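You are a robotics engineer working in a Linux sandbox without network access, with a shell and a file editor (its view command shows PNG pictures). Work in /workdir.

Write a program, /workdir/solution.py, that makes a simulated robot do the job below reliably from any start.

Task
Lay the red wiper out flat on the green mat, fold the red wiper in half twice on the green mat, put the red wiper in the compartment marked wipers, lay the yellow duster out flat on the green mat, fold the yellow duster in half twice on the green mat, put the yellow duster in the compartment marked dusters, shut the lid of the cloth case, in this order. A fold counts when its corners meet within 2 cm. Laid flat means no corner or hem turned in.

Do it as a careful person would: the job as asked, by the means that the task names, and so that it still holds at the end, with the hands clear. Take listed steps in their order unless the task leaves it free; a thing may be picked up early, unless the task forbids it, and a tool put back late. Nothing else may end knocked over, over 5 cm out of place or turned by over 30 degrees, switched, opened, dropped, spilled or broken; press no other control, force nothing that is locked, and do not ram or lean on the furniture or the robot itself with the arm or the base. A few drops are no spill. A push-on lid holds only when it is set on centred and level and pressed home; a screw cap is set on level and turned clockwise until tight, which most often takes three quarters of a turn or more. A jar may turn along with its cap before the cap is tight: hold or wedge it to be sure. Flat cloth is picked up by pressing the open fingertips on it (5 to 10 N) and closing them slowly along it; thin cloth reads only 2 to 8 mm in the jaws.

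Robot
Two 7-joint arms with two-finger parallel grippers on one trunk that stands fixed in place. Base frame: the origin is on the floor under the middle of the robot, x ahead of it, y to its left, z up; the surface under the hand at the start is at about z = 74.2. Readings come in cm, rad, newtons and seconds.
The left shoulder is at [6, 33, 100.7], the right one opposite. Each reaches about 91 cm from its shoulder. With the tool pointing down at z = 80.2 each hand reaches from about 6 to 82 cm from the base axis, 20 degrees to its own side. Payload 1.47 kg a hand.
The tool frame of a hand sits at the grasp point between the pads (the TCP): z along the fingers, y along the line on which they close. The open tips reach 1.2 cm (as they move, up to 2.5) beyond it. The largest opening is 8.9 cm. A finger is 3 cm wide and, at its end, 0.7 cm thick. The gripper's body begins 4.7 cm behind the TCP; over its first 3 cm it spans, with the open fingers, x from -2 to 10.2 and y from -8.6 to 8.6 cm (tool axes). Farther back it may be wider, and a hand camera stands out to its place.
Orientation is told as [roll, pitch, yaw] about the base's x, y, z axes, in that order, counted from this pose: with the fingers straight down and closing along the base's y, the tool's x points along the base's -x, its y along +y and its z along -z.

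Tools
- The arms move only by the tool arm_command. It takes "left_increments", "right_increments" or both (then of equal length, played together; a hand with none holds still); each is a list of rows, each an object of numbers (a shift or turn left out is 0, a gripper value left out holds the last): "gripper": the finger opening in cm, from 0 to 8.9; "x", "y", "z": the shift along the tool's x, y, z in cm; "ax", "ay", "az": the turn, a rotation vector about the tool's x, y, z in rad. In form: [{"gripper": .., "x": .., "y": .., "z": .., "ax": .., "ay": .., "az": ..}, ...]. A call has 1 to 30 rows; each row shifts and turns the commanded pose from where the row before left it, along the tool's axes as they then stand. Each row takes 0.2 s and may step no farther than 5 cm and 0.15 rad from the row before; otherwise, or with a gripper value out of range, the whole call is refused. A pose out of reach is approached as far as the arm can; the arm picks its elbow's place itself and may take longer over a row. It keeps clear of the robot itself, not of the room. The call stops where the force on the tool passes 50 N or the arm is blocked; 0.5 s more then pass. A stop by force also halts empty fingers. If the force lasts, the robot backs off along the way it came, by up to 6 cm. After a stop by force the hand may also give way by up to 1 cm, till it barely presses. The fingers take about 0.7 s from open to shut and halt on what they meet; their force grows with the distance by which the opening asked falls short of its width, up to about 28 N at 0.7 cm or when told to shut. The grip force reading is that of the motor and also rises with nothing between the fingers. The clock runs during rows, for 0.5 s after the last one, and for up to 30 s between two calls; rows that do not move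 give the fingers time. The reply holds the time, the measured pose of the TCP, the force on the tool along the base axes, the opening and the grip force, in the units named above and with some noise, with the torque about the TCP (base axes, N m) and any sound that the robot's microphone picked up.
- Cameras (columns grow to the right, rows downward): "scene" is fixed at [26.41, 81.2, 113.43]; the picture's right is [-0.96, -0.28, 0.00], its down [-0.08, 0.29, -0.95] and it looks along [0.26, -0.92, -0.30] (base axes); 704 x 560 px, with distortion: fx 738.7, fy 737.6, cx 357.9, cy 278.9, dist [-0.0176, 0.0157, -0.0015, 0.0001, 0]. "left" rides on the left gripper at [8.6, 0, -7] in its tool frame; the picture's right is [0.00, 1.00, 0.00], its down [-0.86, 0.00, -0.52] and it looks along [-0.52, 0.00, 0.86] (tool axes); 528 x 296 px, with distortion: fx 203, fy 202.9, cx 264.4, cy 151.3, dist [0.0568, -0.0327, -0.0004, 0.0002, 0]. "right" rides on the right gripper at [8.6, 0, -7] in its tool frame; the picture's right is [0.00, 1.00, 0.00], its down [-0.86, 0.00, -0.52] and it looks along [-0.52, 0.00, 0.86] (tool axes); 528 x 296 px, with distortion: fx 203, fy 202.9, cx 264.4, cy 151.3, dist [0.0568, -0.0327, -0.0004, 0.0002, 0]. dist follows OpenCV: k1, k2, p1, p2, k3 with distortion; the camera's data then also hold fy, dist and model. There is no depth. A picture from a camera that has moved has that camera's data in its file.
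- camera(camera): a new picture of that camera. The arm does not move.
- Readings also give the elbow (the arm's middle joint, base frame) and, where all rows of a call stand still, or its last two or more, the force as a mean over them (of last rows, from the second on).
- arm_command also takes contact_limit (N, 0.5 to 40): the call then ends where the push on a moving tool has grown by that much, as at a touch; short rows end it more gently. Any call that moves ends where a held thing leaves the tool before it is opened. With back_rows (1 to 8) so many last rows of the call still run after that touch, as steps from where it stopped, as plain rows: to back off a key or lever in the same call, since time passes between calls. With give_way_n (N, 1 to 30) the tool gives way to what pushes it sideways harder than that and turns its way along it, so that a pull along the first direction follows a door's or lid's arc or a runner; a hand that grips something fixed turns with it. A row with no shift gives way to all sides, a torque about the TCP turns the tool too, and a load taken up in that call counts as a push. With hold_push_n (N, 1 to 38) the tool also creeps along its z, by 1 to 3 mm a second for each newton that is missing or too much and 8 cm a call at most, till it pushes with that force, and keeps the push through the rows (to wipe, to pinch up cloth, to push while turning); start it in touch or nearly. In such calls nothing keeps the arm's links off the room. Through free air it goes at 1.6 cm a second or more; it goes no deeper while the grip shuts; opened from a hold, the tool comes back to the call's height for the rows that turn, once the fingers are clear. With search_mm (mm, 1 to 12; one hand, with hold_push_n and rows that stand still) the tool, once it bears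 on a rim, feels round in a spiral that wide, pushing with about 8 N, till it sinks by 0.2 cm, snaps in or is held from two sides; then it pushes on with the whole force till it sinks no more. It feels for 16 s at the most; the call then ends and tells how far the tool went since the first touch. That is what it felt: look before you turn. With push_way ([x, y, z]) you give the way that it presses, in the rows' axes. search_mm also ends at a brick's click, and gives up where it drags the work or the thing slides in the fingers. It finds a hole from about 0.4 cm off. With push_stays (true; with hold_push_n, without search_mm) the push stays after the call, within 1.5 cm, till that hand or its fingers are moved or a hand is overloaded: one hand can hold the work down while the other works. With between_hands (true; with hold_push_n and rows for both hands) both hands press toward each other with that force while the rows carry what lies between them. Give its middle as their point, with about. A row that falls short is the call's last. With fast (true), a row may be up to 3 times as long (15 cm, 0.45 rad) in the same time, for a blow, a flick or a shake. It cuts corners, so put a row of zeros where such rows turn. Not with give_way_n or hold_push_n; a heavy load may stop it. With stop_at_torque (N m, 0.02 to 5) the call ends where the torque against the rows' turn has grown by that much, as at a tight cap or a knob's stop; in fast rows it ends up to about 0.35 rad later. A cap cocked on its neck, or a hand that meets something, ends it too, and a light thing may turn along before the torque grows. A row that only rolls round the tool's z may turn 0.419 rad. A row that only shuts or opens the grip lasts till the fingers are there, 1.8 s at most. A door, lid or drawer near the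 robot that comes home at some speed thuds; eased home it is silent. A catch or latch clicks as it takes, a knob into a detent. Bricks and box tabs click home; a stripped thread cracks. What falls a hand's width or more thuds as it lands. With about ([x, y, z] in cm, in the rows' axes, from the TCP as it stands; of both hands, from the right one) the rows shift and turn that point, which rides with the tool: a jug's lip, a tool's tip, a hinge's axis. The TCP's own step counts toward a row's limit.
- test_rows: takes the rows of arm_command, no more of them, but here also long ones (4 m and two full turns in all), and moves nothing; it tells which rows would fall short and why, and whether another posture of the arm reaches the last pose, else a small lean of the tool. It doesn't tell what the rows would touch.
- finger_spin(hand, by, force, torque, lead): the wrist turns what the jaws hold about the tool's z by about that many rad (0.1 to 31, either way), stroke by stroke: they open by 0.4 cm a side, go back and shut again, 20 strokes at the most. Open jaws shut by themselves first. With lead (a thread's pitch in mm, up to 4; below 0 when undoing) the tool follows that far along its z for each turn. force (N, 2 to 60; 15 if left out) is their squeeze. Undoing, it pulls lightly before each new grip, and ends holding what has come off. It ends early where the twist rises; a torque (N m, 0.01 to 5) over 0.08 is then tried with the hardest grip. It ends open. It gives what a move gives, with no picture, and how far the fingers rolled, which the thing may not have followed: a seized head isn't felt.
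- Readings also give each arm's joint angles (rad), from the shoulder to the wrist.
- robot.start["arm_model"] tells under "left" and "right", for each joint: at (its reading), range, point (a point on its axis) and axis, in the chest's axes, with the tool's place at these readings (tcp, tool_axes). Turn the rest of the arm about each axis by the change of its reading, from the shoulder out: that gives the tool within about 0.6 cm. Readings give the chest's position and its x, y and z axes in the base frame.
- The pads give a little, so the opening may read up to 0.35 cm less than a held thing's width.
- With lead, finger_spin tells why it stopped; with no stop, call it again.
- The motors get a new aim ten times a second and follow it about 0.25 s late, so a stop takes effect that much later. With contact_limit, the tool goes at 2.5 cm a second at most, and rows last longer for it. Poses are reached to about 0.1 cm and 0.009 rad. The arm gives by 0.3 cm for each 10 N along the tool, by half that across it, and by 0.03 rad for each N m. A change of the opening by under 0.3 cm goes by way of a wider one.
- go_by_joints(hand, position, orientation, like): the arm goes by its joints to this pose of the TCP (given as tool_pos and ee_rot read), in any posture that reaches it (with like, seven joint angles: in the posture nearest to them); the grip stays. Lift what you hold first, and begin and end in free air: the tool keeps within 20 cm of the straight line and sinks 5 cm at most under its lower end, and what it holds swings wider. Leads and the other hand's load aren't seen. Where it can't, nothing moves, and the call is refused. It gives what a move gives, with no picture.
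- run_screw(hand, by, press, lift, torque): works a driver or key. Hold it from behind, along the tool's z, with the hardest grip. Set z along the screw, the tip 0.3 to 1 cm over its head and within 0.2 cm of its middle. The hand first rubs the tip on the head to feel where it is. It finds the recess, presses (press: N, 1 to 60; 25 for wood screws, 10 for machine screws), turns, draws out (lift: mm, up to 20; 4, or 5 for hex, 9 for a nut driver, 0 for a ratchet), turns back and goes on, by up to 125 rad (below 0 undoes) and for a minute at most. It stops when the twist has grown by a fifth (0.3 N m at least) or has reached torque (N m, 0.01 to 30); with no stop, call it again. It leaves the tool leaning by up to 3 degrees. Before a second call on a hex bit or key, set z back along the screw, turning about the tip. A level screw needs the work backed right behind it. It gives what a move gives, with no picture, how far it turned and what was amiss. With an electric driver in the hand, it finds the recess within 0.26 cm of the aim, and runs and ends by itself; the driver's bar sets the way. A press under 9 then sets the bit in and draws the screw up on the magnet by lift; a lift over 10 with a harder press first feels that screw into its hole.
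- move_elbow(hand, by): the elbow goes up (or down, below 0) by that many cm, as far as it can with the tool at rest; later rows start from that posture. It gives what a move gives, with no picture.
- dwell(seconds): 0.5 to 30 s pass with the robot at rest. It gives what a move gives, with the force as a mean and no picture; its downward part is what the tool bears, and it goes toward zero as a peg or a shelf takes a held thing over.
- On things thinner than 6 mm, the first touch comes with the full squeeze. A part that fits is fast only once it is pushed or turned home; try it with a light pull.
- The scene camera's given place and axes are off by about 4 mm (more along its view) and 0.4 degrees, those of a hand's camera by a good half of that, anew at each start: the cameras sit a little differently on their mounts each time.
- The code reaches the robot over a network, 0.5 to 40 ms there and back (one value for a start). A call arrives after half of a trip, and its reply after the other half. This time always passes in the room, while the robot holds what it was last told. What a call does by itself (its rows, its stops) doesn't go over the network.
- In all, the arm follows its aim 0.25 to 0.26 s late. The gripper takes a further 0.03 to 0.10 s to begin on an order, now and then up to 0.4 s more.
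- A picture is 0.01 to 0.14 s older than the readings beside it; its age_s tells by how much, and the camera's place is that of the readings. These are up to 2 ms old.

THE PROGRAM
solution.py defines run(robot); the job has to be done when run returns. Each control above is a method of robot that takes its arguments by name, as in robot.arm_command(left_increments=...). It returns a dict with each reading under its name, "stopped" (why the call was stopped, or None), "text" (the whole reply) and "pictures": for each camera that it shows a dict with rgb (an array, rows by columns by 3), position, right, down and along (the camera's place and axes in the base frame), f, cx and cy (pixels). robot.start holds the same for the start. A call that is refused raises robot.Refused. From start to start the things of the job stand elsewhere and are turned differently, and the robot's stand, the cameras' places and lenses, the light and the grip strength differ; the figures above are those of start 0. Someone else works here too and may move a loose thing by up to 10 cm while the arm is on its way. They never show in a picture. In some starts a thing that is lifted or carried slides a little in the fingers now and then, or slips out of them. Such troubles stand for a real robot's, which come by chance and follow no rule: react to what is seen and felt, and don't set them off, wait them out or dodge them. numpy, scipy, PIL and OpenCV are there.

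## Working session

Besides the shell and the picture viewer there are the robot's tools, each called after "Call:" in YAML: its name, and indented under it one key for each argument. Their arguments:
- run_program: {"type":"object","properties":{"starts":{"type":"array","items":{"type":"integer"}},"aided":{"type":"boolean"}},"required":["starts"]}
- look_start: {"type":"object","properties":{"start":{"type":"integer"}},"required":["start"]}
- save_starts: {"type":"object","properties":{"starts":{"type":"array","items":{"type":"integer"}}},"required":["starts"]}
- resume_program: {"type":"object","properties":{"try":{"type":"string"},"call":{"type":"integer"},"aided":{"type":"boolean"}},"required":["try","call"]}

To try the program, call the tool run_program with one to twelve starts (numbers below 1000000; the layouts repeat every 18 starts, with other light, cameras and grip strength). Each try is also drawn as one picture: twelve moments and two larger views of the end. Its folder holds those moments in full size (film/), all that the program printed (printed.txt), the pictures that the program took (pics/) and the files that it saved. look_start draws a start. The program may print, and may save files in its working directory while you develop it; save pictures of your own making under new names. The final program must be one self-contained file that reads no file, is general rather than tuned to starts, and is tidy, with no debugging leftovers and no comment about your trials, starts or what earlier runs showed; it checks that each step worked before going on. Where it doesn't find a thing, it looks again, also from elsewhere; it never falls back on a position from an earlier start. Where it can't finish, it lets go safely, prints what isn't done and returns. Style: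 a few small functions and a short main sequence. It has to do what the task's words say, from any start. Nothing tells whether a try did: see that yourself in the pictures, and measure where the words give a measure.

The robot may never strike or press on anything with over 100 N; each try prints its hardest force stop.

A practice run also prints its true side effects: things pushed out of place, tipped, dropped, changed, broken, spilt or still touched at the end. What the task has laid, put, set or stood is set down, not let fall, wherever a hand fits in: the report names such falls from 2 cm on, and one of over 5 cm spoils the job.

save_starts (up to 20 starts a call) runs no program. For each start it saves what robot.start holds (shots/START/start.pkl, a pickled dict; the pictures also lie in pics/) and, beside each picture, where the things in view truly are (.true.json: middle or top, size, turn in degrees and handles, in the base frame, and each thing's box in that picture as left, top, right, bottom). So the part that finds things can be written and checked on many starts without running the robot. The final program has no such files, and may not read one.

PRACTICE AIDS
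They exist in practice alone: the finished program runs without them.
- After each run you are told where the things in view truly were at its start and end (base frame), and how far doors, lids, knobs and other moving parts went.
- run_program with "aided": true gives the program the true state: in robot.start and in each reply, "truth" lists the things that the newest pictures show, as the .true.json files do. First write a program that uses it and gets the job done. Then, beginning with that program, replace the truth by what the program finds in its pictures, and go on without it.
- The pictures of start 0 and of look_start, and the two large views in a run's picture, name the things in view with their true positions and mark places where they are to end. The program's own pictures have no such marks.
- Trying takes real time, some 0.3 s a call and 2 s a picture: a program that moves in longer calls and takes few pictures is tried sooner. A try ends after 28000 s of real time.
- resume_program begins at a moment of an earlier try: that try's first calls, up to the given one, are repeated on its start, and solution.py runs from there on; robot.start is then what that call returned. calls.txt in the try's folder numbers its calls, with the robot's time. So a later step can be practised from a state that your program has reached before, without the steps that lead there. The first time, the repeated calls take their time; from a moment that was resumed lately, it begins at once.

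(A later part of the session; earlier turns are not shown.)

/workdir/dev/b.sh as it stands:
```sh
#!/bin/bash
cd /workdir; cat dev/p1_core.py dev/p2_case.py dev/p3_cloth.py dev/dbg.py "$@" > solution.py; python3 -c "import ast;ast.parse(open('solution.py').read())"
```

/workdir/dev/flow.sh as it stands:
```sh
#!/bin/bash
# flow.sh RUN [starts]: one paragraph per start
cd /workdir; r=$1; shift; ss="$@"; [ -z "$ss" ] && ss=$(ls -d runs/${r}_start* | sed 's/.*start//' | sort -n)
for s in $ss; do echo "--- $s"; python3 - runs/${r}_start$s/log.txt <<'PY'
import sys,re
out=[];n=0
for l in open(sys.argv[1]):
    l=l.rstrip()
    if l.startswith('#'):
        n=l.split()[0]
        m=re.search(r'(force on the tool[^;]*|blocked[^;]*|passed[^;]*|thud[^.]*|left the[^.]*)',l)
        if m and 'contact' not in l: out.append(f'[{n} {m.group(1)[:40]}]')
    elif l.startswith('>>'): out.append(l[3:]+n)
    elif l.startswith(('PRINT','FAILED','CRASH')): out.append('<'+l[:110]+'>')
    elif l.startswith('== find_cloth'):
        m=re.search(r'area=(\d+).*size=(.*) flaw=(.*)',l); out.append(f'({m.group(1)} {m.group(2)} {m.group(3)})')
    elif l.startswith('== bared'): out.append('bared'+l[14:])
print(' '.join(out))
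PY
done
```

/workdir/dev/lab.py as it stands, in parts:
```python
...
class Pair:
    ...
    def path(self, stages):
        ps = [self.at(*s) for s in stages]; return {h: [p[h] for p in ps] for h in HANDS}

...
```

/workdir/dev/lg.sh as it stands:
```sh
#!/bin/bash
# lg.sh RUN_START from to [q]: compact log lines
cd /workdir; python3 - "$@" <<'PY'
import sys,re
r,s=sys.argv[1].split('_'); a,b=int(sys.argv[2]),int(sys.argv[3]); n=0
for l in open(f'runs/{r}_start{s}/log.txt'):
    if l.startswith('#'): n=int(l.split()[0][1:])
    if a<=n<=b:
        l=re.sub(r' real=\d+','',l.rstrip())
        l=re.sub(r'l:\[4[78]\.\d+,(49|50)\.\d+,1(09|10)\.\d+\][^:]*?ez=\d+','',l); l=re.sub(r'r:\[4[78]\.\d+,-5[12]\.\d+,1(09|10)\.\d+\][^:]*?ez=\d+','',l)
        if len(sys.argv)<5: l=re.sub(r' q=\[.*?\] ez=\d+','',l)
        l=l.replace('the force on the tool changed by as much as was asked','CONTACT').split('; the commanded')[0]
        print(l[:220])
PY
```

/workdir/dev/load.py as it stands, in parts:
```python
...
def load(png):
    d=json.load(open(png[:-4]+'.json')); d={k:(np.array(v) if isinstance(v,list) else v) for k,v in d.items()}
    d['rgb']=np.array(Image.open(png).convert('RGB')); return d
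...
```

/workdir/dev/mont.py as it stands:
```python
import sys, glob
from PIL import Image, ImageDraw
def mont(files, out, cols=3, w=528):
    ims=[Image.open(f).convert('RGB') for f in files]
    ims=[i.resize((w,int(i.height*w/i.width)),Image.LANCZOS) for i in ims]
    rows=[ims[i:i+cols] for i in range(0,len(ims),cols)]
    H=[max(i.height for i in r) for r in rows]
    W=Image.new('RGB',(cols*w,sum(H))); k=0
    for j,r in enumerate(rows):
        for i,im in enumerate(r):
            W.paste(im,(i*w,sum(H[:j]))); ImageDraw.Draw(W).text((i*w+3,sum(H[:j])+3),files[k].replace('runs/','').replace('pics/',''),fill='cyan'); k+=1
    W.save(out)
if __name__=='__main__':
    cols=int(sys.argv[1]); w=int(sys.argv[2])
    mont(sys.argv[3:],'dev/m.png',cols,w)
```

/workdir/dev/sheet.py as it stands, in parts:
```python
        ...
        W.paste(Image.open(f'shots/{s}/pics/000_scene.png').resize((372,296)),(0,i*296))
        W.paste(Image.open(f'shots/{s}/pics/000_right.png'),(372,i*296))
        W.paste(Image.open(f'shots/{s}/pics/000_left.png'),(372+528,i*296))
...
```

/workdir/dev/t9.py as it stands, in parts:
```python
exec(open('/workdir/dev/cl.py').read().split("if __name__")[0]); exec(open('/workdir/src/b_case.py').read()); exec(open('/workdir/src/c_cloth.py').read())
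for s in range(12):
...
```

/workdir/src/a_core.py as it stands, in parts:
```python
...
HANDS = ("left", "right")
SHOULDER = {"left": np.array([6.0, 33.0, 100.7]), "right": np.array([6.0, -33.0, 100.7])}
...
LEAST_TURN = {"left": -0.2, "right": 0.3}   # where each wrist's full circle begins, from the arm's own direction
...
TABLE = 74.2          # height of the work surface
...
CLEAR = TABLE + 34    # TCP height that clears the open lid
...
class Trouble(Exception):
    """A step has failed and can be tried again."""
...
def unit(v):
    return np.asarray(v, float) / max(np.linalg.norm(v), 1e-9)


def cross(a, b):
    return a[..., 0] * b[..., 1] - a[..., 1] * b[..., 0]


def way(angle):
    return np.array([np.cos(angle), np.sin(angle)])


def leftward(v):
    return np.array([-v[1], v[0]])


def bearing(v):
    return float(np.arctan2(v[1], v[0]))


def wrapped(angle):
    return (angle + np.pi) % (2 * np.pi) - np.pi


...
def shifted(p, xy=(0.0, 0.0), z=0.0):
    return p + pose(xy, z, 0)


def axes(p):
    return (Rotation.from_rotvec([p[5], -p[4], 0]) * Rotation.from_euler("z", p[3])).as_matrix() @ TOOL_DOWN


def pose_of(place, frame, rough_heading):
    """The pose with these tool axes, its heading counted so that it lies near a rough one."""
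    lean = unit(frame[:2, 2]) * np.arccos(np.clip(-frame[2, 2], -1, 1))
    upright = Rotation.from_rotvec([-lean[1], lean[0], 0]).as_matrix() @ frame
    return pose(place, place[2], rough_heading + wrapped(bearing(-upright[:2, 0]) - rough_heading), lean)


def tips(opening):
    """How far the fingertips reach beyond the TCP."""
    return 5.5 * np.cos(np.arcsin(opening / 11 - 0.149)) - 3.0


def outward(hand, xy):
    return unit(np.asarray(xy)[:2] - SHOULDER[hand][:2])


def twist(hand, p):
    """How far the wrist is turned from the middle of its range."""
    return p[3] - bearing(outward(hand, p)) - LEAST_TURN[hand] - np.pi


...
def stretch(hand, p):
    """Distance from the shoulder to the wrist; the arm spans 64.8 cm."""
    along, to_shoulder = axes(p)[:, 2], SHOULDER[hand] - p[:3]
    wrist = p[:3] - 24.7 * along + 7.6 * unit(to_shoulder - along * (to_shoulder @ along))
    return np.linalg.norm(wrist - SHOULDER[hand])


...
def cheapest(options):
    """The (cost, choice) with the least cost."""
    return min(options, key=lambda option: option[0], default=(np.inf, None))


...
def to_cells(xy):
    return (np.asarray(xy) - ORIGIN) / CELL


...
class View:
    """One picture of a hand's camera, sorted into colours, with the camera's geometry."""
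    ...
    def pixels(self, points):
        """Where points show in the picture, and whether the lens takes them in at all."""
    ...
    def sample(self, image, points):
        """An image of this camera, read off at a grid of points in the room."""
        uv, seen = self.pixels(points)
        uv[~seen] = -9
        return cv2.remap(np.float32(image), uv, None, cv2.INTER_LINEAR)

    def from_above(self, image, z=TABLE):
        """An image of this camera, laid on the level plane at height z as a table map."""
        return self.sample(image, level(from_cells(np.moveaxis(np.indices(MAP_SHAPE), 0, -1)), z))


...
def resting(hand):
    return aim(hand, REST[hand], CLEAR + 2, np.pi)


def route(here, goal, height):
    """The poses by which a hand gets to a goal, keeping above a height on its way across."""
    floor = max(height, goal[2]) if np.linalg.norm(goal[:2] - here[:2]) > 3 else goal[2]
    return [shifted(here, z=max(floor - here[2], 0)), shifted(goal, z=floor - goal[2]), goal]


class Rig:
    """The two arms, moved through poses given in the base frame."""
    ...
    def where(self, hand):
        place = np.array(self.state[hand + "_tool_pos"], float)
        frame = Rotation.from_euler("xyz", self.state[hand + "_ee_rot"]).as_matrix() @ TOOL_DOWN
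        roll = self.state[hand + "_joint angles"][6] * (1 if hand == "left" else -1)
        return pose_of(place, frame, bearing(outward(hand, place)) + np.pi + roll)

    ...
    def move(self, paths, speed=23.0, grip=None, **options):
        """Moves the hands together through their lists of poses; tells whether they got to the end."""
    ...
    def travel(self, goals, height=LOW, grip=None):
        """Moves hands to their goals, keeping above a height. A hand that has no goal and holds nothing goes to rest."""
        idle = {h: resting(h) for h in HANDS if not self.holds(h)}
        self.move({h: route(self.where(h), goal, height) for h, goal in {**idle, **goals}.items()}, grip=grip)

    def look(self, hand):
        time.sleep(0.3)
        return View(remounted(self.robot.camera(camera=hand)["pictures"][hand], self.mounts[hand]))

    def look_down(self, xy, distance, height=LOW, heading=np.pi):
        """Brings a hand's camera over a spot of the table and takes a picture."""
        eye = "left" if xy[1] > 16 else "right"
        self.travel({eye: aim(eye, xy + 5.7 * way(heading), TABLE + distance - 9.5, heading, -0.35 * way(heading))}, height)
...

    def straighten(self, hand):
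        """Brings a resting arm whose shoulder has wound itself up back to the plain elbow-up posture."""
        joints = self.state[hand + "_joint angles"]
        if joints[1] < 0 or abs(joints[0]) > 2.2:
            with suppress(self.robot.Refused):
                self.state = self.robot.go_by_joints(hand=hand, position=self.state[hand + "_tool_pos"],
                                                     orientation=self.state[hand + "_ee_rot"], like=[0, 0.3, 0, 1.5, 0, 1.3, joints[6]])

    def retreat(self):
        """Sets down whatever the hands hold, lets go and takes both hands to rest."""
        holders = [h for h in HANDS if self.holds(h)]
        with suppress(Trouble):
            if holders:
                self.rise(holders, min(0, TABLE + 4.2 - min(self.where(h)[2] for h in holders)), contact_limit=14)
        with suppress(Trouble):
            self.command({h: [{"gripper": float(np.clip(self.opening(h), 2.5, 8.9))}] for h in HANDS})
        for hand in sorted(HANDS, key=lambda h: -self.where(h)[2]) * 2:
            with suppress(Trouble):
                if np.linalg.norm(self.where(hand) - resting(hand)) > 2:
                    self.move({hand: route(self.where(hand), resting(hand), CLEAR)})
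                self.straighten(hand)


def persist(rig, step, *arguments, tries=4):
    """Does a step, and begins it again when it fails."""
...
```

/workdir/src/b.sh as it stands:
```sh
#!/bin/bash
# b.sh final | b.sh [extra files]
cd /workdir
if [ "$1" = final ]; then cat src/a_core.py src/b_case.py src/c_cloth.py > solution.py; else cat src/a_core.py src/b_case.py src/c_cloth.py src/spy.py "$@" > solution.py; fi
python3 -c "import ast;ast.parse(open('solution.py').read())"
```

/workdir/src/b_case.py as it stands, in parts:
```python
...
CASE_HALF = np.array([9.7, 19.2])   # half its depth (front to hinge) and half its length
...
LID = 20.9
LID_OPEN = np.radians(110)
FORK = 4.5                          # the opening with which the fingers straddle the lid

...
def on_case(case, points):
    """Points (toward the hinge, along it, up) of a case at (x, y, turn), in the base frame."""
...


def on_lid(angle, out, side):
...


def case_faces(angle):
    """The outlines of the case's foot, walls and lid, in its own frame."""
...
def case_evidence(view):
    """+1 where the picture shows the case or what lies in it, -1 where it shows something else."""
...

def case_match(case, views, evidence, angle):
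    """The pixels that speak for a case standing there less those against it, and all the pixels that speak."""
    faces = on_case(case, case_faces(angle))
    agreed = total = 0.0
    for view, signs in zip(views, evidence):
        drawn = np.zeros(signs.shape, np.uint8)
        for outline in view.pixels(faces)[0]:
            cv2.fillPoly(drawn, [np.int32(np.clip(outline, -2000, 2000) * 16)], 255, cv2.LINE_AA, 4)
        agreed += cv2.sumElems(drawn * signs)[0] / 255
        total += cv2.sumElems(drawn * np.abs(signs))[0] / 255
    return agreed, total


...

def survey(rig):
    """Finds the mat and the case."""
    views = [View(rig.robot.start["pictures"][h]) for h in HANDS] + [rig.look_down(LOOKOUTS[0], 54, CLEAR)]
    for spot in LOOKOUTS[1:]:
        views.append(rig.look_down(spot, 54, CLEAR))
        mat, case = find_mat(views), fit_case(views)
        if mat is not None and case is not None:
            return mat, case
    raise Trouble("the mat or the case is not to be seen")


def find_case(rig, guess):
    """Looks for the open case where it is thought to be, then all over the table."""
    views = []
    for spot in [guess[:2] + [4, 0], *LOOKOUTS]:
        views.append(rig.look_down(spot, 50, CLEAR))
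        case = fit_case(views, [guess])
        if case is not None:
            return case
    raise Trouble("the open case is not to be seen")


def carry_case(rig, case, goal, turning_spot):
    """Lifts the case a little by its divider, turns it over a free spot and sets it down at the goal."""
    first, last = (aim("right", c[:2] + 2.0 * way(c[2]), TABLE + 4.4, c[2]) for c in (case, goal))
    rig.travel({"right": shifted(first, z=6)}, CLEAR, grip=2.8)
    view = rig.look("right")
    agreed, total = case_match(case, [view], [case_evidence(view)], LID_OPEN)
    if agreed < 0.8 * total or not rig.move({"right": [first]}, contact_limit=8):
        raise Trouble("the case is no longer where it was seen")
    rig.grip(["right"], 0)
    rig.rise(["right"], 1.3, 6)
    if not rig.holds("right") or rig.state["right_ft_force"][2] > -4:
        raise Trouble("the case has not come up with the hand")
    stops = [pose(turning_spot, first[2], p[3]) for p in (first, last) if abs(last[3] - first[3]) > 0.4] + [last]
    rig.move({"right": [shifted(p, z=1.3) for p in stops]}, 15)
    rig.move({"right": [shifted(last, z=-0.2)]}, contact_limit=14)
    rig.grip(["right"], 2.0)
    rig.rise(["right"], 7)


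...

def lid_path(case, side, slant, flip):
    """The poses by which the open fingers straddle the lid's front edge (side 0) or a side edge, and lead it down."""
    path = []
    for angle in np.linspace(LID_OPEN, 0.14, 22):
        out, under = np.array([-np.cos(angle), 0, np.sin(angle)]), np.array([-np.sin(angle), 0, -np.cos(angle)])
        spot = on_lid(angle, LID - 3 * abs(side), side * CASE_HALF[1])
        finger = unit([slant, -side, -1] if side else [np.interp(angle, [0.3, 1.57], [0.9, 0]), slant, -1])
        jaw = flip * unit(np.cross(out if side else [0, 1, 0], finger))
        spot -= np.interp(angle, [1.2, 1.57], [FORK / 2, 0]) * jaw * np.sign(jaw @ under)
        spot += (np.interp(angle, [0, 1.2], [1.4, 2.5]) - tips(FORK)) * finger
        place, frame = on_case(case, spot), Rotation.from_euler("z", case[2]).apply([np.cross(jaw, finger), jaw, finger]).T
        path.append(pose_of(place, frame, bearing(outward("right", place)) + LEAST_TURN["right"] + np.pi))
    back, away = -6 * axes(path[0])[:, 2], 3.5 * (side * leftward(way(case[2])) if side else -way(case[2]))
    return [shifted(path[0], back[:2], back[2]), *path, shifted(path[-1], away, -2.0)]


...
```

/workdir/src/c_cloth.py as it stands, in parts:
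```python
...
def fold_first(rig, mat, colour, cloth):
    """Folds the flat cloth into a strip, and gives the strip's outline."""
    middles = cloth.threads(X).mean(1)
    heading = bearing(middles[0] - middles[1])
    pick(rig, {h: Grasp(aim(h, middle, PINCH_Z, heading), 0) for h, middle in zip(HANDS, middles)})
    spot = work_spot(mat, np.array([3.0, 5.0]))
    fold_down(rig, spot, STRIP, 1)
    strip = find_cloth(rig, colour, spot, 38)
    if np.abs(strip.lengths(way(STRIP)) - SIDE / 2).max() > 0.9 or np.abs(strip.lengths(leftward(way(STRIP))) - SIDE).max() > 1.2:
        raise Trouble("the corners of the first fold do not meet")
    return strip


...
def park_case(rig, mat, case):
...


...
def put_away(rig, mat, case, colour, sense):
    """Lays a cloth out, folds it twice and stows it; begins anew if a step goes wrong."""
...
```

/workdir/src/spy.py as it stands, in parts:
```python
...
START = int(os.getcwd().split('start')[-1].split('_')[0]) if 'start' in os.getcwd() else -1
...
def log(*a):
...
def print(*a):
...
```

```bash
cd /workdir; f() { grep -B3 -m1 "is_shut" runs/023_start$1/log.txt | grep pic | awk -v s=$1 '{print "runs/023_start" s "/" $3}'; }; python3 dev/mont.py 3 528 $(f 0) $(f 8) $(f 6) $(f 1) $(f 2) $(f 9)
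```

```text
(no output)
```

View /workdir/dev/m.png

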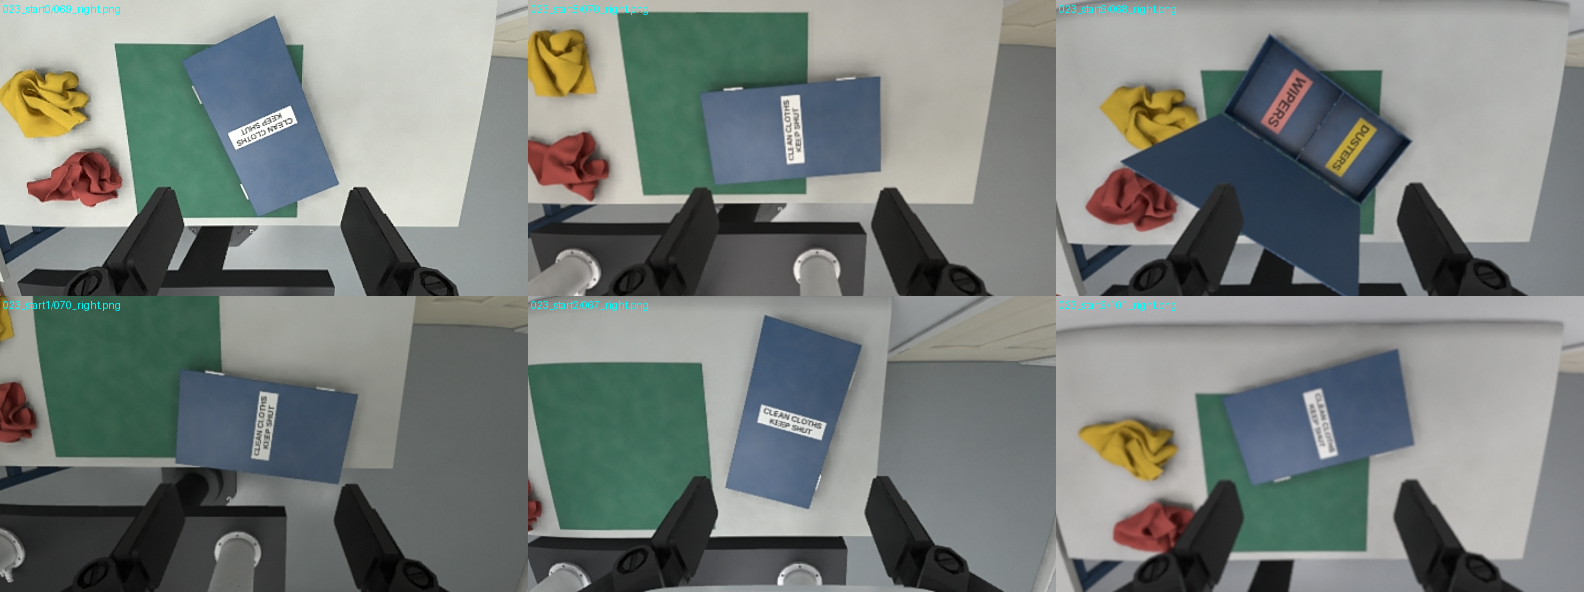

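```bash
cd /workdir; cat dev/load.py; dev/lg.sh 023_6 44 49; python3 - <<'E'
import re
s=open('src/b_case.py').read()
a=s.index('def case_match('); b=s.index('def survey(')
new='''def case_shadow(view, case, angle):
    """The share of each pixel that a case with its lid at an angle would cover."""
    drawn = np.zeros(view.clear.shape, np.uint8)
    for outline in view.pixels(on_case(case, case_faces(angle)))[0]:
        cv2.fillPoly(drawn, [np.int32(np.clip(outline, -2000, 2000) * 16)], 255, cv2.LINE_AA, 4)
    return drawn / np.float32(255)


def case_overlap(views, case, angle):
    """The overlap, from 0 to 1, of a case standing there with the patch that the pictures show in its place."""
    both = either = 0
    for view in views:
        signs, drawn = case_evidence(view), case_shadow(view, case, angle) > 0.5
        parts = cv2.connectedComponents(np.uint8(signs > 0))[1]
        patch = np.isin(parts, parts[drawn & (signs > 0)])
        both, either = both + (patch & drawn).sum(), either + (patch | drawn & (signs < 0)).sum()
    return both / max(either, 3000)


def rough_cases(views, evidence, angle):
    """For every way that the case may be turned, its best place in a coarse search of the whole table."""
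    body = [[a, b, 2.0] for a in (-8, 0, 8) for b in (-17, -8, 0, 8, 17)]
    spots = np.array(body + [on_lid(angle, out, b) for out in (9, 18) for b in (-17, -8, 0, 8, 17)])
    maps = {z: sum(v.from_above(e, TABLE + z) for v, e in zip(views, evidence)) for z in set(spots[:, 2])}
    places = np.stack(np.meshgrid(np.arange(34, 86, 1.5), np.arange(-70, 30, 1.5)), -1)
    for turn in np.radians(np.arange(0, 360, 10)):
        offsets = on_case(np.array([0, 0, turn]), spots)[:, :2]
        score = sum(maps[z][tuple(np.int32(to_cells(places + d)).transpose(2, 0, 1))] for d, z in zip(offsets, spots[:, 2]))
        yield np.array([*places.reshape(-1, 2)[gaussian_filter(score, 1.5).argmax()], turn])


def fit_case(views, angle=LID_OPEN):
    """The (x, y, turn) of the case with its lid at an angle, or None unless the pictures bear it out."""
    evidence = [case_evidence(v) for v in views]

    def misfit(case):
        return -sum(cv2.sumElems(case_shadow(view, case, angle) * signs)[0] for view, signs in zip(views, evidence))

    def refined(case, size):
        simplex = case + np.vstack([np.zeros(3), np.diag([size, size, size / 20])])
        return minimize(misfit, case, method="Nelder-Mead", options={"initial_simplex": simplex, "xatol": size / 25, "fatol": 5}).x

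    case = refined(min((refined(c, 3.0) for c in sorted(rough_cases(views, evidence, angle), key=misfit)[:4]), key=misfit), 0.8)
    seen = np.any([v.sample(v.clear, on_case(case, case_faces(angle)[:1])) > 0.5 for v in views], 0).mean()
    return case if case_overlap(views, case, angle) > 0.85 and seen > 0.7 else None


'''
s=s[:a]+new+s[b:]
open('src/b_case.py','w').write(s)
E
cat > dev/t10.py <<'E'
import sys,re,glob,time,json,numpy as np
sys.path.insert(0,'/workdir/dev')
from load import load
from multiprocessing import Pool
exec(open('/workdir/src/a_core.py').read()+open('/workdir/src/b_case.py').read())
jobs=[]
for d in sorted(glob.glob('/workdir/runs/'+sys.argv[1]+'_start*')):
    L=open(d+'/log.txt').read().split('\n'); shut=False; n=0
    for i,l in enumerate(L):
        if 'thud' in l: shut=True
        if l.startswith('== fit_case') and ' pic ' in L[i-1]:
            m=re.search(r'\[\[(.*), (.*), .*\], (.*)\]$',l)
            if shut: n+=1
            if m and n<2: jobs.append((d+'/'+L[i-1].split()[2],np.array([float(x) for x in m.groups()]),shut))
_o=case_overlap
def job(j):
    global case_overlap
    f,t,shut=j; v=View(load(f)); out=[]
    for ang in (LID_OPEN,0.0):
        rec=[]
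        def ov(views,case,angle):
            r=_o(views,case,angle); rec.append((case,r)); return r
        case_overlap=ov
        t0=time.time(); c=fit_case([v],ang); cc,r=rec[0]
        out.append(f"{'ok ' if c is not None else 'NO '} {r:.2f} {np.round(cc[:2]-t[:2],1)} {np.degrees(wrapped(cc[2]-np.radians(t[2]))):.0f}")
    return f"{f[18:]} shut={int(shut)} | {out[0]} | {out[1]} {time.time()-t0:.1f}s"
with Pool(8) as p: print('\n'.join(p.map(job,jobs)))
E
python3 dev/t10.py 023 | sed 's/pics\///; s/_right.png//; s/start//'
```

```text
import json, glob, numpy as np
from PIL import Image
def load(png):
    d=json.load(open(png[:-4]+'.json')); d={k:(np.array(v) if isinstance(v,list) else v) for k,v in d.items()}
    d['rgb']=np.array(Image.open(png).convert('RGB')); return d
def grid(tiles,cols,out='dev/m.png'):
    import cv2
    h=max(t.shape[0] for t in tiles); w=max(t.shape[1] for t in tiles)
    T=[np.pad(t,((0,h-t.shape[0]),(0,w-t.shape[1]),(0,0))) for t in tiles]
    while len(T)%cols: T.append(np.zeros_like(T[0]))
    cv2.imwrite(out,np.vstack([np.hstack(T[i:i+cols]) for i in range(0,len(T),cols)])[...,::-1])
#44 t=92.6  r:[65.62,-19.29,85.16] f=[-0.4,-0.3,-0.1] w=2.0
#45 t=95.9   r:[65.78,-20.41,114.82] f=[-0.2,0.8,0.6] w=2.0
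#46 t=97.2  r:[65.85,-20.43,114.8] f=[0.2,0.0,0.3] w=8.84
#47 pic pics/060_right.png [65.85, -20.43, 114.8, 3.14, 0.34, -0.01] 8.84
== fit_case [67.15, -20.27, 2.52] [[67.2, -20.2, 76.4], 144.0]
>> shut_lid
#48 t=103.3   r:[42.2,-30.66,99.5] f=[0.1,0.3,-0.4] w=4.5
#49 t=106.5  r:[42.99,-26.65,95.51] f=[3.8,-0.7,0.2] w=4.55 stopped in row 2 (right hand): CONTACT
0/017 shut=0 | ok  0.99 [0.3 0.4] 0 | NO  0.51 [ 5. 14.] -96 2.3s
0/033 shut=0 | ok  0.99 [0.3 0. ] 0 | NO  0.57 [  9.6 -10. ] 93 1.3s
0/043 shut=0 | ok  0.99 [0.3 0. ] 0 | NO  0.57 [  8.8 -10.3] -84 2.5s
0/060 shut=0 | ok  0.99 [0.2 0.4] -0 | NO  0.50 [ 4.9 13.9] -97 1.5s
0/069 shut=1 | NO  0.36 [26.3  8.5] 138 | ok  0.89 [0.3 0.2] -0 0.6s
1/017 shut=0 | ok  0.99 [0.2 0.7] -1 | NO  0.57 [13.9 -1. ] -174 1.5s
1/034 shut=0 | ok  0.98 [-0.2  0.4] 0 | NO  0.58 [ 8.1 -9.7] -88 0.4s
1/044 shut=0 | ok  0.98 [-0.1  0.4] 0 | NO  0.57 [ 8.  -9.8] -88 0.6s
1/061 shut=0 | ok  0.99 [0.2 0.6] -1 | NO  0.57 [15.1 -0.8] 6 1.5s
1/070 shut=1 | NO  0.73 [-7.6 11.3] -98 | ok  0.98 [-1.1  0.6] 180 1.1s
10/017 shut=0 | ok  0.98 [0.4 0.5] -0 | NO  0.56 [13.   6.1] -21 2.3s
10/034 shut=0 | ok  0.99 [ 0.1 -0.2] -0 | NO  0.56 [  9.7 -10.2] 95 1.2s
10/045 shut=0 | ok  0.99 [ 0.3 -0.2] 0 | NO  0.56 [  9.7 -10.4] 94 1.4s
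10/062 shut=0 | ok  0.98 [0.5 0.6] 0 | NO  0.56 [13.   6.4] -21 1.1s
11/014 shut=0 | ok  0.99 [-0.   0.5] 0 | NO  0.56 [10.2 10. ] -94 2.2s
11/032 shut=0 | ok  0.99 [-0.1 -0.1] 0 | NO  0.55 [  9.1 -10.1] 92 0.9s
11/042 shut=0 | ok  0.99 [-0.  -0.1] 0 | NO  0.55 [  8.5 -10.2] -86 1.6s
11/059 shut=0 | ok  0.99 [0.1 0.4] 1 | NO  0.56 [10.1 10.1] -93 1.5s
11/068 shut=1 | NO  0.60 [ -0.6 -11.5] 1 | ok  0.98 [ 0.1 -0.1] 1 1.2s
2/017 shut=0 | ok  0.97 [0.2 0.4] 0 | NO  0.55 [  6.4 -12.3] 93 1.5s
2/032 shut=0 | ok  0.97 [0.2 0.4] 0 | NO  0.58 [  8.6 -10.2] -87 0.7s
2/042 shut=0 | ok  0.98 [0.1 0.4] 0 | NO  0.58 [  9.6 -10.3] 92 0.7s
2/057 shut=0 | ok  0.97 [0.2 0.3] 0 | NO  0.55 [  6.7 -12.4] 94 1.2s
2/067 shut=1 | NO  0.58 [-2.9 -8.8] 173 | ok  0.94 [0.3 0.2] 0 0.7s
3/017 shut=0 | ok  0.99 [ 0.3 -0.1] -0 | NO  0.56 [11.9 -5.5] -164 1.3s
3/033 shut=0 | ok  0.99 [ 0.1 -0.2] 0 | NO  0.56 [  9.9 -10.4] 96 0.9s
3/043 shut=0 | ok  0.99 [ 0.  -0.2] 0 | NO  0.56 [  9.6 -10.6] 94 0.8s
3/059 shut=0 | ok  0.98 [ 0.3 -0. ] 1 | NO  0.56 [12.8 -5.8] 16 0.9s
3/069 shut=1 | NO  0.58 [-10.7  -4.1] 104 | ok  0.90 [-0.1  0.2] 1 1.7s
4/017 shut=0 | ok  0.99 [-0.2 -0.1] 0 | NO  0.49 [-0.5 -0.2] 179 0.6s
4/032 shut=0 | ok  0.99 [-0.  -0.3] 0 | NO  0.56 [  9.5 -10.6] 94 1.2s
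4/042 shut=0 | ok  0.99 [-0.  -0.3] -0 | NO  0.56 [  9.4 -10.4] 94 1.9s
4/058 shut=0 | ok  0.99 [-0.1 -0.1] 1 | NO  0.49 [-1.4 -0.6] 0 1.8s
4/068 shut=1 | NO  0.50 [  4.7 -12.5] -61 | ok  0.99 [1.1 0.6] -180 1.8s
5/017 shut=0 | ok  0.99 [ 0.2 -0. ] 0 | NO  0.58 [12.6  4.2] 170 1.7s
5/038 shut=0 | ok  0.90 [10.1 -9.2] -90 | NO  0.64 [  0.8 -12.2] -177 0.7s
5/051 shut=0 | ok  0.98 [ 0.3 -0.1] 0 | NO  0.58 [  0.9 -12.3] -179 1.7s
5/067 shut=0 | ok  0.98 [ 0. -0.] 0 | NO  0.57 [  9.7 -10.4] 94 1.5s
5/077 shut=0 | ok  0.98 [-0. -0.] 0 | NO  0.58 [  8.4 -10.4] -87 0.7s
5/093 shut=0 | ok  0.99 [ 0.2 -0. ] -0 | NO  0.58 [13.4  4.2] -13 1.7s
5/102 shut=1 | NO  0.64 [-9.7 -3.1] -0 | ok  0.98 [0. 0.] 1 0.7s
6/017 shut=0 | ok  0.99 [0.5 0.3] 0 | NO  0.49 [0.2 0.8] 180 0.5s
6/033 shut=0 | ok  0.98 [0.4 0. ] 0 | NO  0.57 [ 10.1 -10.5] 95 1.1s
6/043 shut=0 | ok  0.99 [0.4 0. ] 0 | NO  0.57 [  8.8 -10.3] -86 1.4s
6/060 shut=0 | ok  0.99 [0.6 0.3] 1 | NO  0.49 [0.3 0.6] -180 0.7s
6/068 shut=0 | ok  0.99 [0.5 0.3] 1 | NO  0.49 [0.4 0.4] -180 1.1s
7/017 shut=0 | ok  0.99 [0.1 0.1] 0 | NO  0.45 [-8.6  5.9] 115 0.7s
7/032 shut=0 | ok  0.99 [ 0.2 -0.3] 0 | NO  0.56 [  9.6 -10.8] 94 1.1s
7/042 shut=0 | ok  0.99 [ 0.2 -0.3] 0 | NO  0.57 [  9.6 -10.4] 94 1.0s
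7/058 shut=0 | ok  0.99 [0.2 0. ] -0 | NO  0.50 [-0.3  0.1] 179 1.5s
7/068 shut=1 | NO  0.57 [-8.   4.2] 179 | ok  0.90 [ 0.4 -0.1] -0 0.9s
8/017 shut=0 | ok  1.00 [-0.  0.] 0 | NO  0.56 [14.3  0.9] 175 1.5s
8/034 shut=0 | ok  0.98 [-0.4 -0.1] 0 | NO  0.57 [  9.1 -10.7] 92 1.3s
8/044 shut=0 | ok  0.98 [-0.3 -0.2] 0 | NO  0.57 [  9.2 -10.6] 92 0.8s
8/061 shut=0 | ok  0.99 [-0.1  0.1] -0 | NO  0.57 [13.7  0.9] 175 1.2s
8/070 shut=1 | NO  0.61 [0.  0.2] 179 | ok  0.88 [-0.2  0.2] -0 0.5s
9/017 shut=0 | ok  0.99 [0.1 0.3] 1 | NO  0.52 [-1.6 -0. ] 0 1.0s
9/035 shut=0 | ok  0.98 [0.1 0.2] -0 | NO  0.57 [-9.1  8. ] 89 0.4s
9/051 shut=0 | ok  0.98 [-0.   0.4] 1 | NO  0.59 [-1.8  0.5] 1 1.6s
9/067 shut=0 | ok  0.97 [-0.2  0.2] 0 | NO  0.58 [  9.1 -10. ] 91 0.3s
9/077 shut=0 | ok  0.97 [-0.3  0.2] 0 | NO  0.58 [  8.  -10.1] -88 1.7s
9/092 shut=0 | ok  0.99 [0.1 0.4] 0 | NO  0.52 [-1.5 -0.2] -1 0.2s
9/101 shut=1 | NO  0.53 [-5.2 -6.6] -139 | ok  0.98 [0.1 0.3] 0 1.0s
```

```bash
cd /workdir; python3 - <<'E'
s=open('src/b_case.py').read()
def rep(a,b):
    global s
    assert s.count(a)==1,a
    s=s.replace(a,b)
rep('''def fit_case(views, angle=LID_OPEN):
    """The (x, y, turn) of the case with its lid at an angle, or None unless the pictures bear it out."""''',
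'''def fit_case(views, angle=LID_OPEN, overlap=0.93):
    """The (x, y, turn) of the case with its lid at an angle, or None unless the pictures bear it out."""''')
rep('angle) > 0.85 and seen','angle) > overlap and seen')
rep('''        case = fit_case(views, [guess])
        if case is not None:
''','''        case = fit_case(views)
        if case is not None and np.linalg.norm(case[:2] - spot) > 12:
            case = fit_case([rig.look_down(case[:2] + [4, 0], 50, CLEAR)])
        if case is not None:
''')
rep('''    view = rig.look("right")
    agreed, total = case_match(case, [view], [case_evidence(view)], LID_OPEN)
    if agreed < 0.8 * total or not''','''    if case_overlap([rig.look("right")], case, LID_OPEN) < 0.8 or not''')
rep('FORK = 4.5 ','FORK = 5.8 ')
a=s.index('def lid_path(')
s=s[:a]+'''def lid_path(hand, case, side, slant, flip):
    """The poses by which the open fingers straddle the lid's front edge (side 0) or a side edge, and lead it down."""
    path = []
    for angle in np.linspace(LID_OPEN, 0.1, 22):
        out, under = np.array([-np.cos(angle), 0, np.sin(angle)]), np.array([-np.sin(angle), 0, -np.cos(angle)])
        spot = on_lid(angle, LID - 3 * abs(side), side * CASE_HALF[1])
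        finger = unit([0.7 * slant - 0.3, -side, -1] if side else [np.interp(angle, [0.3, 1.57], [0.9, 0]), slant, -1])
        jaw = flip * unit(np.cross(out if side else [0, 1, 0], finger))
        spot -= np.interp(angle, [1.1, 1.57], [FORK / 2, 0]) * jaw * np.sign(jaw @ under)
        spot += (np.interp(angle, [0, 1.2], [1.4, 2.5]) - tips(FORK)) * finger
        place, frame = on_case(case, spot), Rotation.from_euler("z", case[2]).apply([np.cross(jaw, finger), jaw, finger]).T
        path.append(pose_of(place, frame, bearing(outward(hand, place)) + LEAST_TURN[hand] + np.pi))
    back, away = -6 * axes(path[0])[:, 2], 3.0 * (side * leftward(way(case[2])) if side else -way(case[2]))
    return [shifted(path[0], back[:2], back[2]), *path, shifted(path[-1], away, -1.5), shifted(path[-1], 1.3 * away, 4)]


def awkwardness(hand, mat, path):
    """How near a path takes the arm to its limits and to the other arm, and the hand to the table or the wall behind it."""
    hull = np.array([p[:3] + np.array([[11, 0, -7], [0, 7.5, -6], [0, -7.5, -6], [0, 0, -30]]) @ axes(p).T for p in path])
    spans, turn = [stretch(hand, p) for p in path], max(abs(twist(hand, p)) for p in path)
    crowding = 36 - np.linalg.norm(hull - SHOULDER[hand] * [1, -1, 1], axis=-1).min()
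    excess = [max(spans) - 61, 30 - min(spans), 10 * (turn - 2.4), crowding, TABLE + 2.5 - hull[..., 2].min(), hull[..., 0].max() - mat[0] - 31]
    return np.maximum(excess, 0).sum() + 0.3 * turn


def shut_lid(rig, mat, case):
    """Leads the lid down between the open fingers, and checks that the case is shut."""
    plans = [(hand, lid_path(hand, case, side, slant, flip), 0.5 * abs(side) + abs(slant))
             for hand, side, slant, flip in product(HANDS, (0, 1, -1), (0, 0.5, -0.5, 1, -1), (1, -1))]
    hand, path = cheapest([(cost + awkwardness(hand, mat, path), (hand, path)) for hand, path, cost in plans])[1]
    rig.travel({hand: path[0]}, CLEAR, grip=FORK)
    if not (rig.move({hand: path[1:2]}, contact_limit=8) and rig.move({hand: path[2:]}, contact_limit=14)):
        back = -6 * axes(rig.where(hand))[:, 2]
        rig.move({hand: [shifted(rig.where(hand), back[:2], back[2])]}, 8)
    if not is_shut(rig, case):
        case[:] = find_case(rig, case)
        raise Trouble("the lid is not shut")


def is_shut(rig, case):
    """Whether the case is seen with its lid down and no cloth showing."""
    view = rig.look_down(case[:2] + [4, 0], 50, CLEAR)
    found = fit_case([view], angle=0.0, overlap=0.78)
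    return found is not None and max(view.sample(view.colour[c], on_case(found, case_faces(0.0))).mean() for c in ("red", "yellow")) < 0.05
'''
open('src/b_case.py','w').write(s)
s=open('src/a_core.py').read()
rep('if joints[1] < 0 or abs(joints[0]) > 2.2:','if abs(joints[0]) > 0.8:')
rep('''        for hand in sorted(HANDS, key=lambda h: -self.where(h)[2]) * 2:
            with suppress(Trouble):
                if np.linalg.norm(self.where(hand) - resting(hand)) > 2:
                    self.move({hand: route(self.where(hand), resting(hand), CLEAR)})
''','''        for sidestep, hand in product((0, 8), sorted(HANDS, key=lambda h: -self.where(h)[2])):
            with suppress(Trouble):
                here = self.where(hand)
                if np.linalg.norm(here - resting(hand)) > 2:
                    self.move({hand: route(shifted(here, sidestep * unit([55, 0] - here[:2])), resting(hand), CLEAR)})
''')
open('src/a_core.py','w').write(s)
E
cat dev/t7.py
```

```text
import json,glob,sys
exec(open('src/a_core.py').read()); exec(open('src/b_case.py').read())
def cases():
    for s in range(18):
        c=None; m=np.array([50.,0])
        for f in glob.glob(f'shots/{s}/**/*.true.json',recursive=True):
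            for t in json.load(open(f))['things']:
                if t['name']=='green mat': m=np.array(t['top'][:2])
                if t['name']=='cloth case': c=np.array([*t['centre'][:2],np.radians(t['yaw'])])
                if t['name']=='cloth case lid' and c is None:
                    back=np.array(t['handles'][0][:2])-t['pivot'][:2]; c=np.array([*(t['pivot'][:2]-9.9*unit(back)),bearing(back)])
        yield s,m,c
if __name__=='__main__':
  for s,m,c in cases():
    c[:2]-=1.5*outward('right',c); t=time.time()
    O=sorted((0.5*abs(side)+abs(slant)+awkwardness(m,P),side,slant,flip,max(stretch('right',p) for p in P),min(stretch('right',p) for p in P),max(abs(twist('right',p)) for p in P)) for side,slant,flip in product((0,1,-1),(0,.5,-.5,1,-1),(1,-1)) for P in [lid_path(c,side,slant,flip)])
    print(s,m,np.round(c[:2]),round(np.degrees(c[2])),np.round(O[0],1),np.round(O[1],1),round(time.time()-t,1))
```

```bash
cd /workdir; python3 - <<'E'
s=open('dev/t7.py').read()
s=s[:s.index("    O=sorted")]+'''    O=sorted((0.5*abs(side)+abs(slant)+awkwardness(h,m,P),HANDS.index(h),side,slant,flip,max(stretch(h,p) for p in P),min(stretch(h,p) for p in P),max(abs(twist(h,p)) for p in P)) for h,side,slant,flip in product(HANDS,(0,1,-1),(0,.5,-.5,1,-1),(1,-1)) for P in [lid_path(h,c,side,slant,flip)])
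    print(s,np.round(c[:2]),round(np.degrees(c[2])),np.round(O[0],1).tolist(),np.round(O[1],1).tolist(),round(time.time()-t,1))
'''
open('dev/t7.py','w').write(s)
E
python3 dev/t7.py
python3 - <<'E'
import sys,re,glob,numpy as np
sys.path.insert(0,'/workdir/dev')
from load import load
exec(open('/workdir/src/a_core.py').read()+open('/workdir/src/b_case.py').read())
out=[]
for d in sorted(glob.glob('/workdir/runs/023_start*')):
    L=open(d+'/log.txt').read().split('\n')
    for i,l in enumerate(L):
        if l.startswith('>> carry_case'):
            c=np.array(eval(re.search(r'(\[.*?\])',L[i-1]).group(1)))
            p=[x for x in L[i:i+5] if ' pic ' in x][0].split()[2]
            v=View(load(d+'/'+p))
            out.append((d[-2:],round(case_overlap([v],c,LID_OPEN),2),[round(case_overlap([v],c+e,LID_OPEN),2) for e in ([3,0,0],[0,3,0])]))
print(out)
E
```

```text
0 [ 62. -26.] 113 [0.6, 1.0, 0.0, -0.5, 1.0, 55.7, 39.7, 0.3] [1.1, 1.0, 0.0, -1.0, 1.0, 49.4, 30.5, 0.3] 0.4
1 [ 41. -40.] -8 [1.4, 1.0, 1.0, 0.5, 1.0, 59.5, 36.4, 1.5] [2.0, 1.0, 1.0, 1.0, 1.0, 52.7, 31.9, 1.7] 0.4
2 [ 51. -31.] -106 [0.3, 1.0, 0.0, 0.0, -1.0, 55.3, 41.8, 0.9] [0.7, 1.0, 0.0, 0.5, -1.0, 47.8, 30.1, 0.7] 0.5
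3 [ 43. -22.] -28 [2.7, 1.0, -1.0, -1.0, 1.0, 58.6, 29.3, 1.6] [3.4, 1.0, 0.0, -0.5, -1.0, 59.4, 28.6, 0.7] 0.5
4 [ 66. -35.] -155 [1.7, 1.0, -1.0, 0.5, -1.0, 55.4, 33.9, 2.3] [3.3, 1.0, -1.0, 0.0, -1.0, 49.1, 27.8, 2.0] 0.5
5 [ 65. -20.] 20 [1.1, 0.0, 1.0, 0.0, -1.0, 60.6, 39.5, 1.9] [1.5, 0.0, 1.0, 0.5, -1.0, 55.9, 35.8, 1.8] 0.5
6 [ 67. -21.] 144 [3.3, 1.0, 1.0, 1.0, -1.0, 50.0, 28.6, 1.3] [7.4, 1.0, 0.0, -1.0, 1.0, 67.3, 32.2, 0.3] 0.5
7 [ 57. -40.] 154 [1.0, 1.0, 1.0, 0.0, -1.0, 49.0, 30.0, 1.7] [1.6, 1.0, 1.0, 0.5, -1.0, 55.3, 35.7, 2.0] 0.5
8 [ 44. -27.] 5 [1.6, 0.0, 1.0, -0.5, -1.0, 60.5, 36.4, 2.0] [1.7, 0.0, 1.0, -0.5, 1.0, 60.5, 36.4, 2.4] 0.5
9 [ 73. -23.] -167 [0.8, 0.0, -1.0, 0.0, -1.0, 59.0, 38.0, 0.9] [1.3, 0.0, -1.0, -0.5, -1.0, 56.6, 35.2, 1.0] 0.5
10 [ 49. -11.] 29 [5.4, 1.0, -1.0, 1.0, 1.0, 64.2, 42.0, 2.3] [6.6, 0.0, 1.0, -1.0, -1.0, 49.3, 25.5, 1.8] 0.5
11 [ 56. -45.] 86 [0.1, 1.0, 0.0, 0.0, 1.0, 57.4, 49.3, 0.5] [0.6, 1.0, 0.0, -0.5, 1.0, 49.1, 37.6, 0.5] 0.5
12 [ 61. -31.] 172 [1.0, 1.0, 1.0, 0.0, -1.0, 55.8, 36.9, 1.8] [1.2, 0.0, -1.0, -0.5, -1.0, 58.5, 34.0, 0.8] 0.4
13 [ 60. -39.] 7 [2.1, 1.0, 1.0, 1.0, 1.0, 60.8, 36.5, 1.9] [4.6, 0.0, 1.0, 1.0, -1.0, 63.4, 44.6, 1.8] 0.4
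14 [ 63. -42.] 72 [0.7, 1.0, 0.0, -0.5, 1.0, 48.7, 41.7, 0.7] [0.9, 1.0, 0.0, 0.0, 1.0, 61.7, 51.7, 0.7] 0.4
15 [ 54. -24.] 174 [1.4, 0.0, -1.0, 0.5, -1.0, 56.8, 35.4, 1.2] [1.5, 0.0, -1.0, 0.0, -1.0, 51.7, 29.3, 0.9] 0.4
16 [ 58. -21.] -70 [0.1, 1.0, 0.0, 0.0, -1.0, 57.9, 48.7, 0.4] [0.6, 1.0, 0.0, 0.5, -1.0, 44.9, 38.4, 0.3] 0.3
17 [ 62. -31.] -133 [6.0, 1.0, 0.0, 1.0, -1.0, 62.5, 26.7, 1.0] [6.5, 1.0, 0.0, 1.0, 1.0, 62.5, 26.7, 2.3] 0.4
[('t0', np.float64(0.98), [np.float64(0.9), np.float64(0.85)]), ('t0', np.float64(0.98), [np.float64(0.91), np.float64(0.94)]), ('t1', np.float64(0.98), [np.float64(0.85), np.float64(0.91)]), ('t1', np.float64(0.98), [np.float64(0.91), np.float64(0.94)]), ('10', np.float64(0.96), [np.float64(0.88), np.float64(0.9)]), ('10', np.float64(0.97), [np.float64(0.9), np.float64(0.93)]), ('11', np.float64(0.98), [np.float64(0.91), np.float64(0.84)]), ('11', np.float64(0.98), [np.float64(0.91), np.float64(0.94)]), ('t2', np.float64(0.96), [np.float64(0.91), np.float64(0.93)]), ('t2', np.float64(0.97), [np.float64(0.91), np.float64(0.94)]), ('t3', np.float64(0.97), [np.float64(0.89), np.float64(0.91)]), ('t3', np.float64(0.98), [np.float64(0.92), np.float64(0.95)]), ('t4', np.float64(0.98), [np.float64(0.93), np.float64(0.91)]), ('t4', np.float64(0.98), [np.float64(0.92), np.float64(0.94)]), ('t5', np.float64(0.99), [np.float64(0.87), np.float64(0.92)]), ('t5', np.float64(0.67), [np.float64(0.67), np.float64(0.61)]), ('t5', np.float64(0.98), [np.float64(0.91), np.float64(0.94)]), ('t5', np.float64(0.98), [np.float64(0.92), np.float64(0.94)]), ('t6', np.float64(0.99), [np.float64(0.96), np.float64(0.93)]), ('t6', np.float64(0.98), [np.float64(0.92), np.float64(0.94)]), ('t7', np.float64(0.99), [np.float64(0.94), np.float64(0.92)]), ('t7', np.float64(0.98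), [np.float64(0.92), np.float64(0.94)]), ('t8', np.float64(0.99), [np.float64(0.87), np.float64(0.93)]), ('t8', np.float64(0.98), [np.float64(0.93), np.float64(0.94)]), ('t9', np.float64(0.99), [np.float64(0.94), np.float64(0.92)]), ('t9', np.float64(0.91), [np.float64(0.86), np.float64(0.84)]), ('t9', np.float64(0.99), [np.float64(0.94), np.float64(0.92)]), ('t9', np.float64(0.97), [np.float64(0.91), np.float64(0.93)])]
```

```bash
cd /workdir; sed -i 's/case, LID_OPEN) < 0.8 or not/case, LID_OPEN) < 0.9 or not/' src/b_case.py
sed -i 's/SIDE \/ 2).max() > 0.9 or/SIDE \/ 2).max() > 0.8 or/' src/c_cloth.py
cat > dev/x1.py <<'E'

class Late(Exception): pass
_lay_out = lay_out
def lay_out(rig, *a):
    if rig.state['time_s'] > 620: raise Late()
    return _lay_out(rig, *a)
def experiment(robot):
    rig = Rig(robot)
    rig.retreat()
    mat, home = persist(rig, survey)
    case = home.copy()
    colour, sense = (("red", 1), ("yellow", -1))[START % 2]
    try:
        park_case(rig, mat, case)
        persist(rig, calibrate, mat)
        put_away(rig, mat, case, colour, sense)
        log('PRINT STOWED')
    except (Late, Trouble) as e:
        log('FAILED', e); rig.retreat()
    persist(rig, move_case, mat, case, home - [*(1.5 * outward("right", home)), 0])
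    persist(rig, shut_lid, mat, case, tries=2)
    rig.retreat()
E
python3 - <<'E'
s=open('/workdir/dev/flow.sh').read()
s=s.replace("""l.startswith('== bared'): out.append('bared'+l[14:])""","""l.startswith('== find_hems'): out.append('hems'+l[13:])
    elif l.startswith('== is_shut'): out.append(l[3:])""")
s=s.replace("""m=re.search(r'area=(\\d+).*size=(.*) flaw=(.*)',l); out.append(f'({m.group(1)} {m.group(2)} {m.group(3)})')""",
"""m=re.search(r'area=(\\d+).*size=(.*) blunt=(\\d) flaw=(.*)',l); a=int(m.group(1))
        out.append(f'({a} b{m.group(3)} f{float(m.group(4)):.1f})' if a>500 or a<190 or 300<a<400 else f"({a} {' '.join('%.1f'%x for x in eval(m.group(2)))})")""")
s=s.replace("""if m and 'contact' not in l: out.append(f'[{n} {m.group(1)[:40]}]')""","""if m and 'as much as was asked' not in l: out.append(f'[{n} {m.group(1)[:40]}]')
        elif m: out.append(f'[{n}c]')""")
open('/workdir/dev/flow.sh','w').write(s)
E
src/b.sh dev/x1.py
```

```text
(no output)
```

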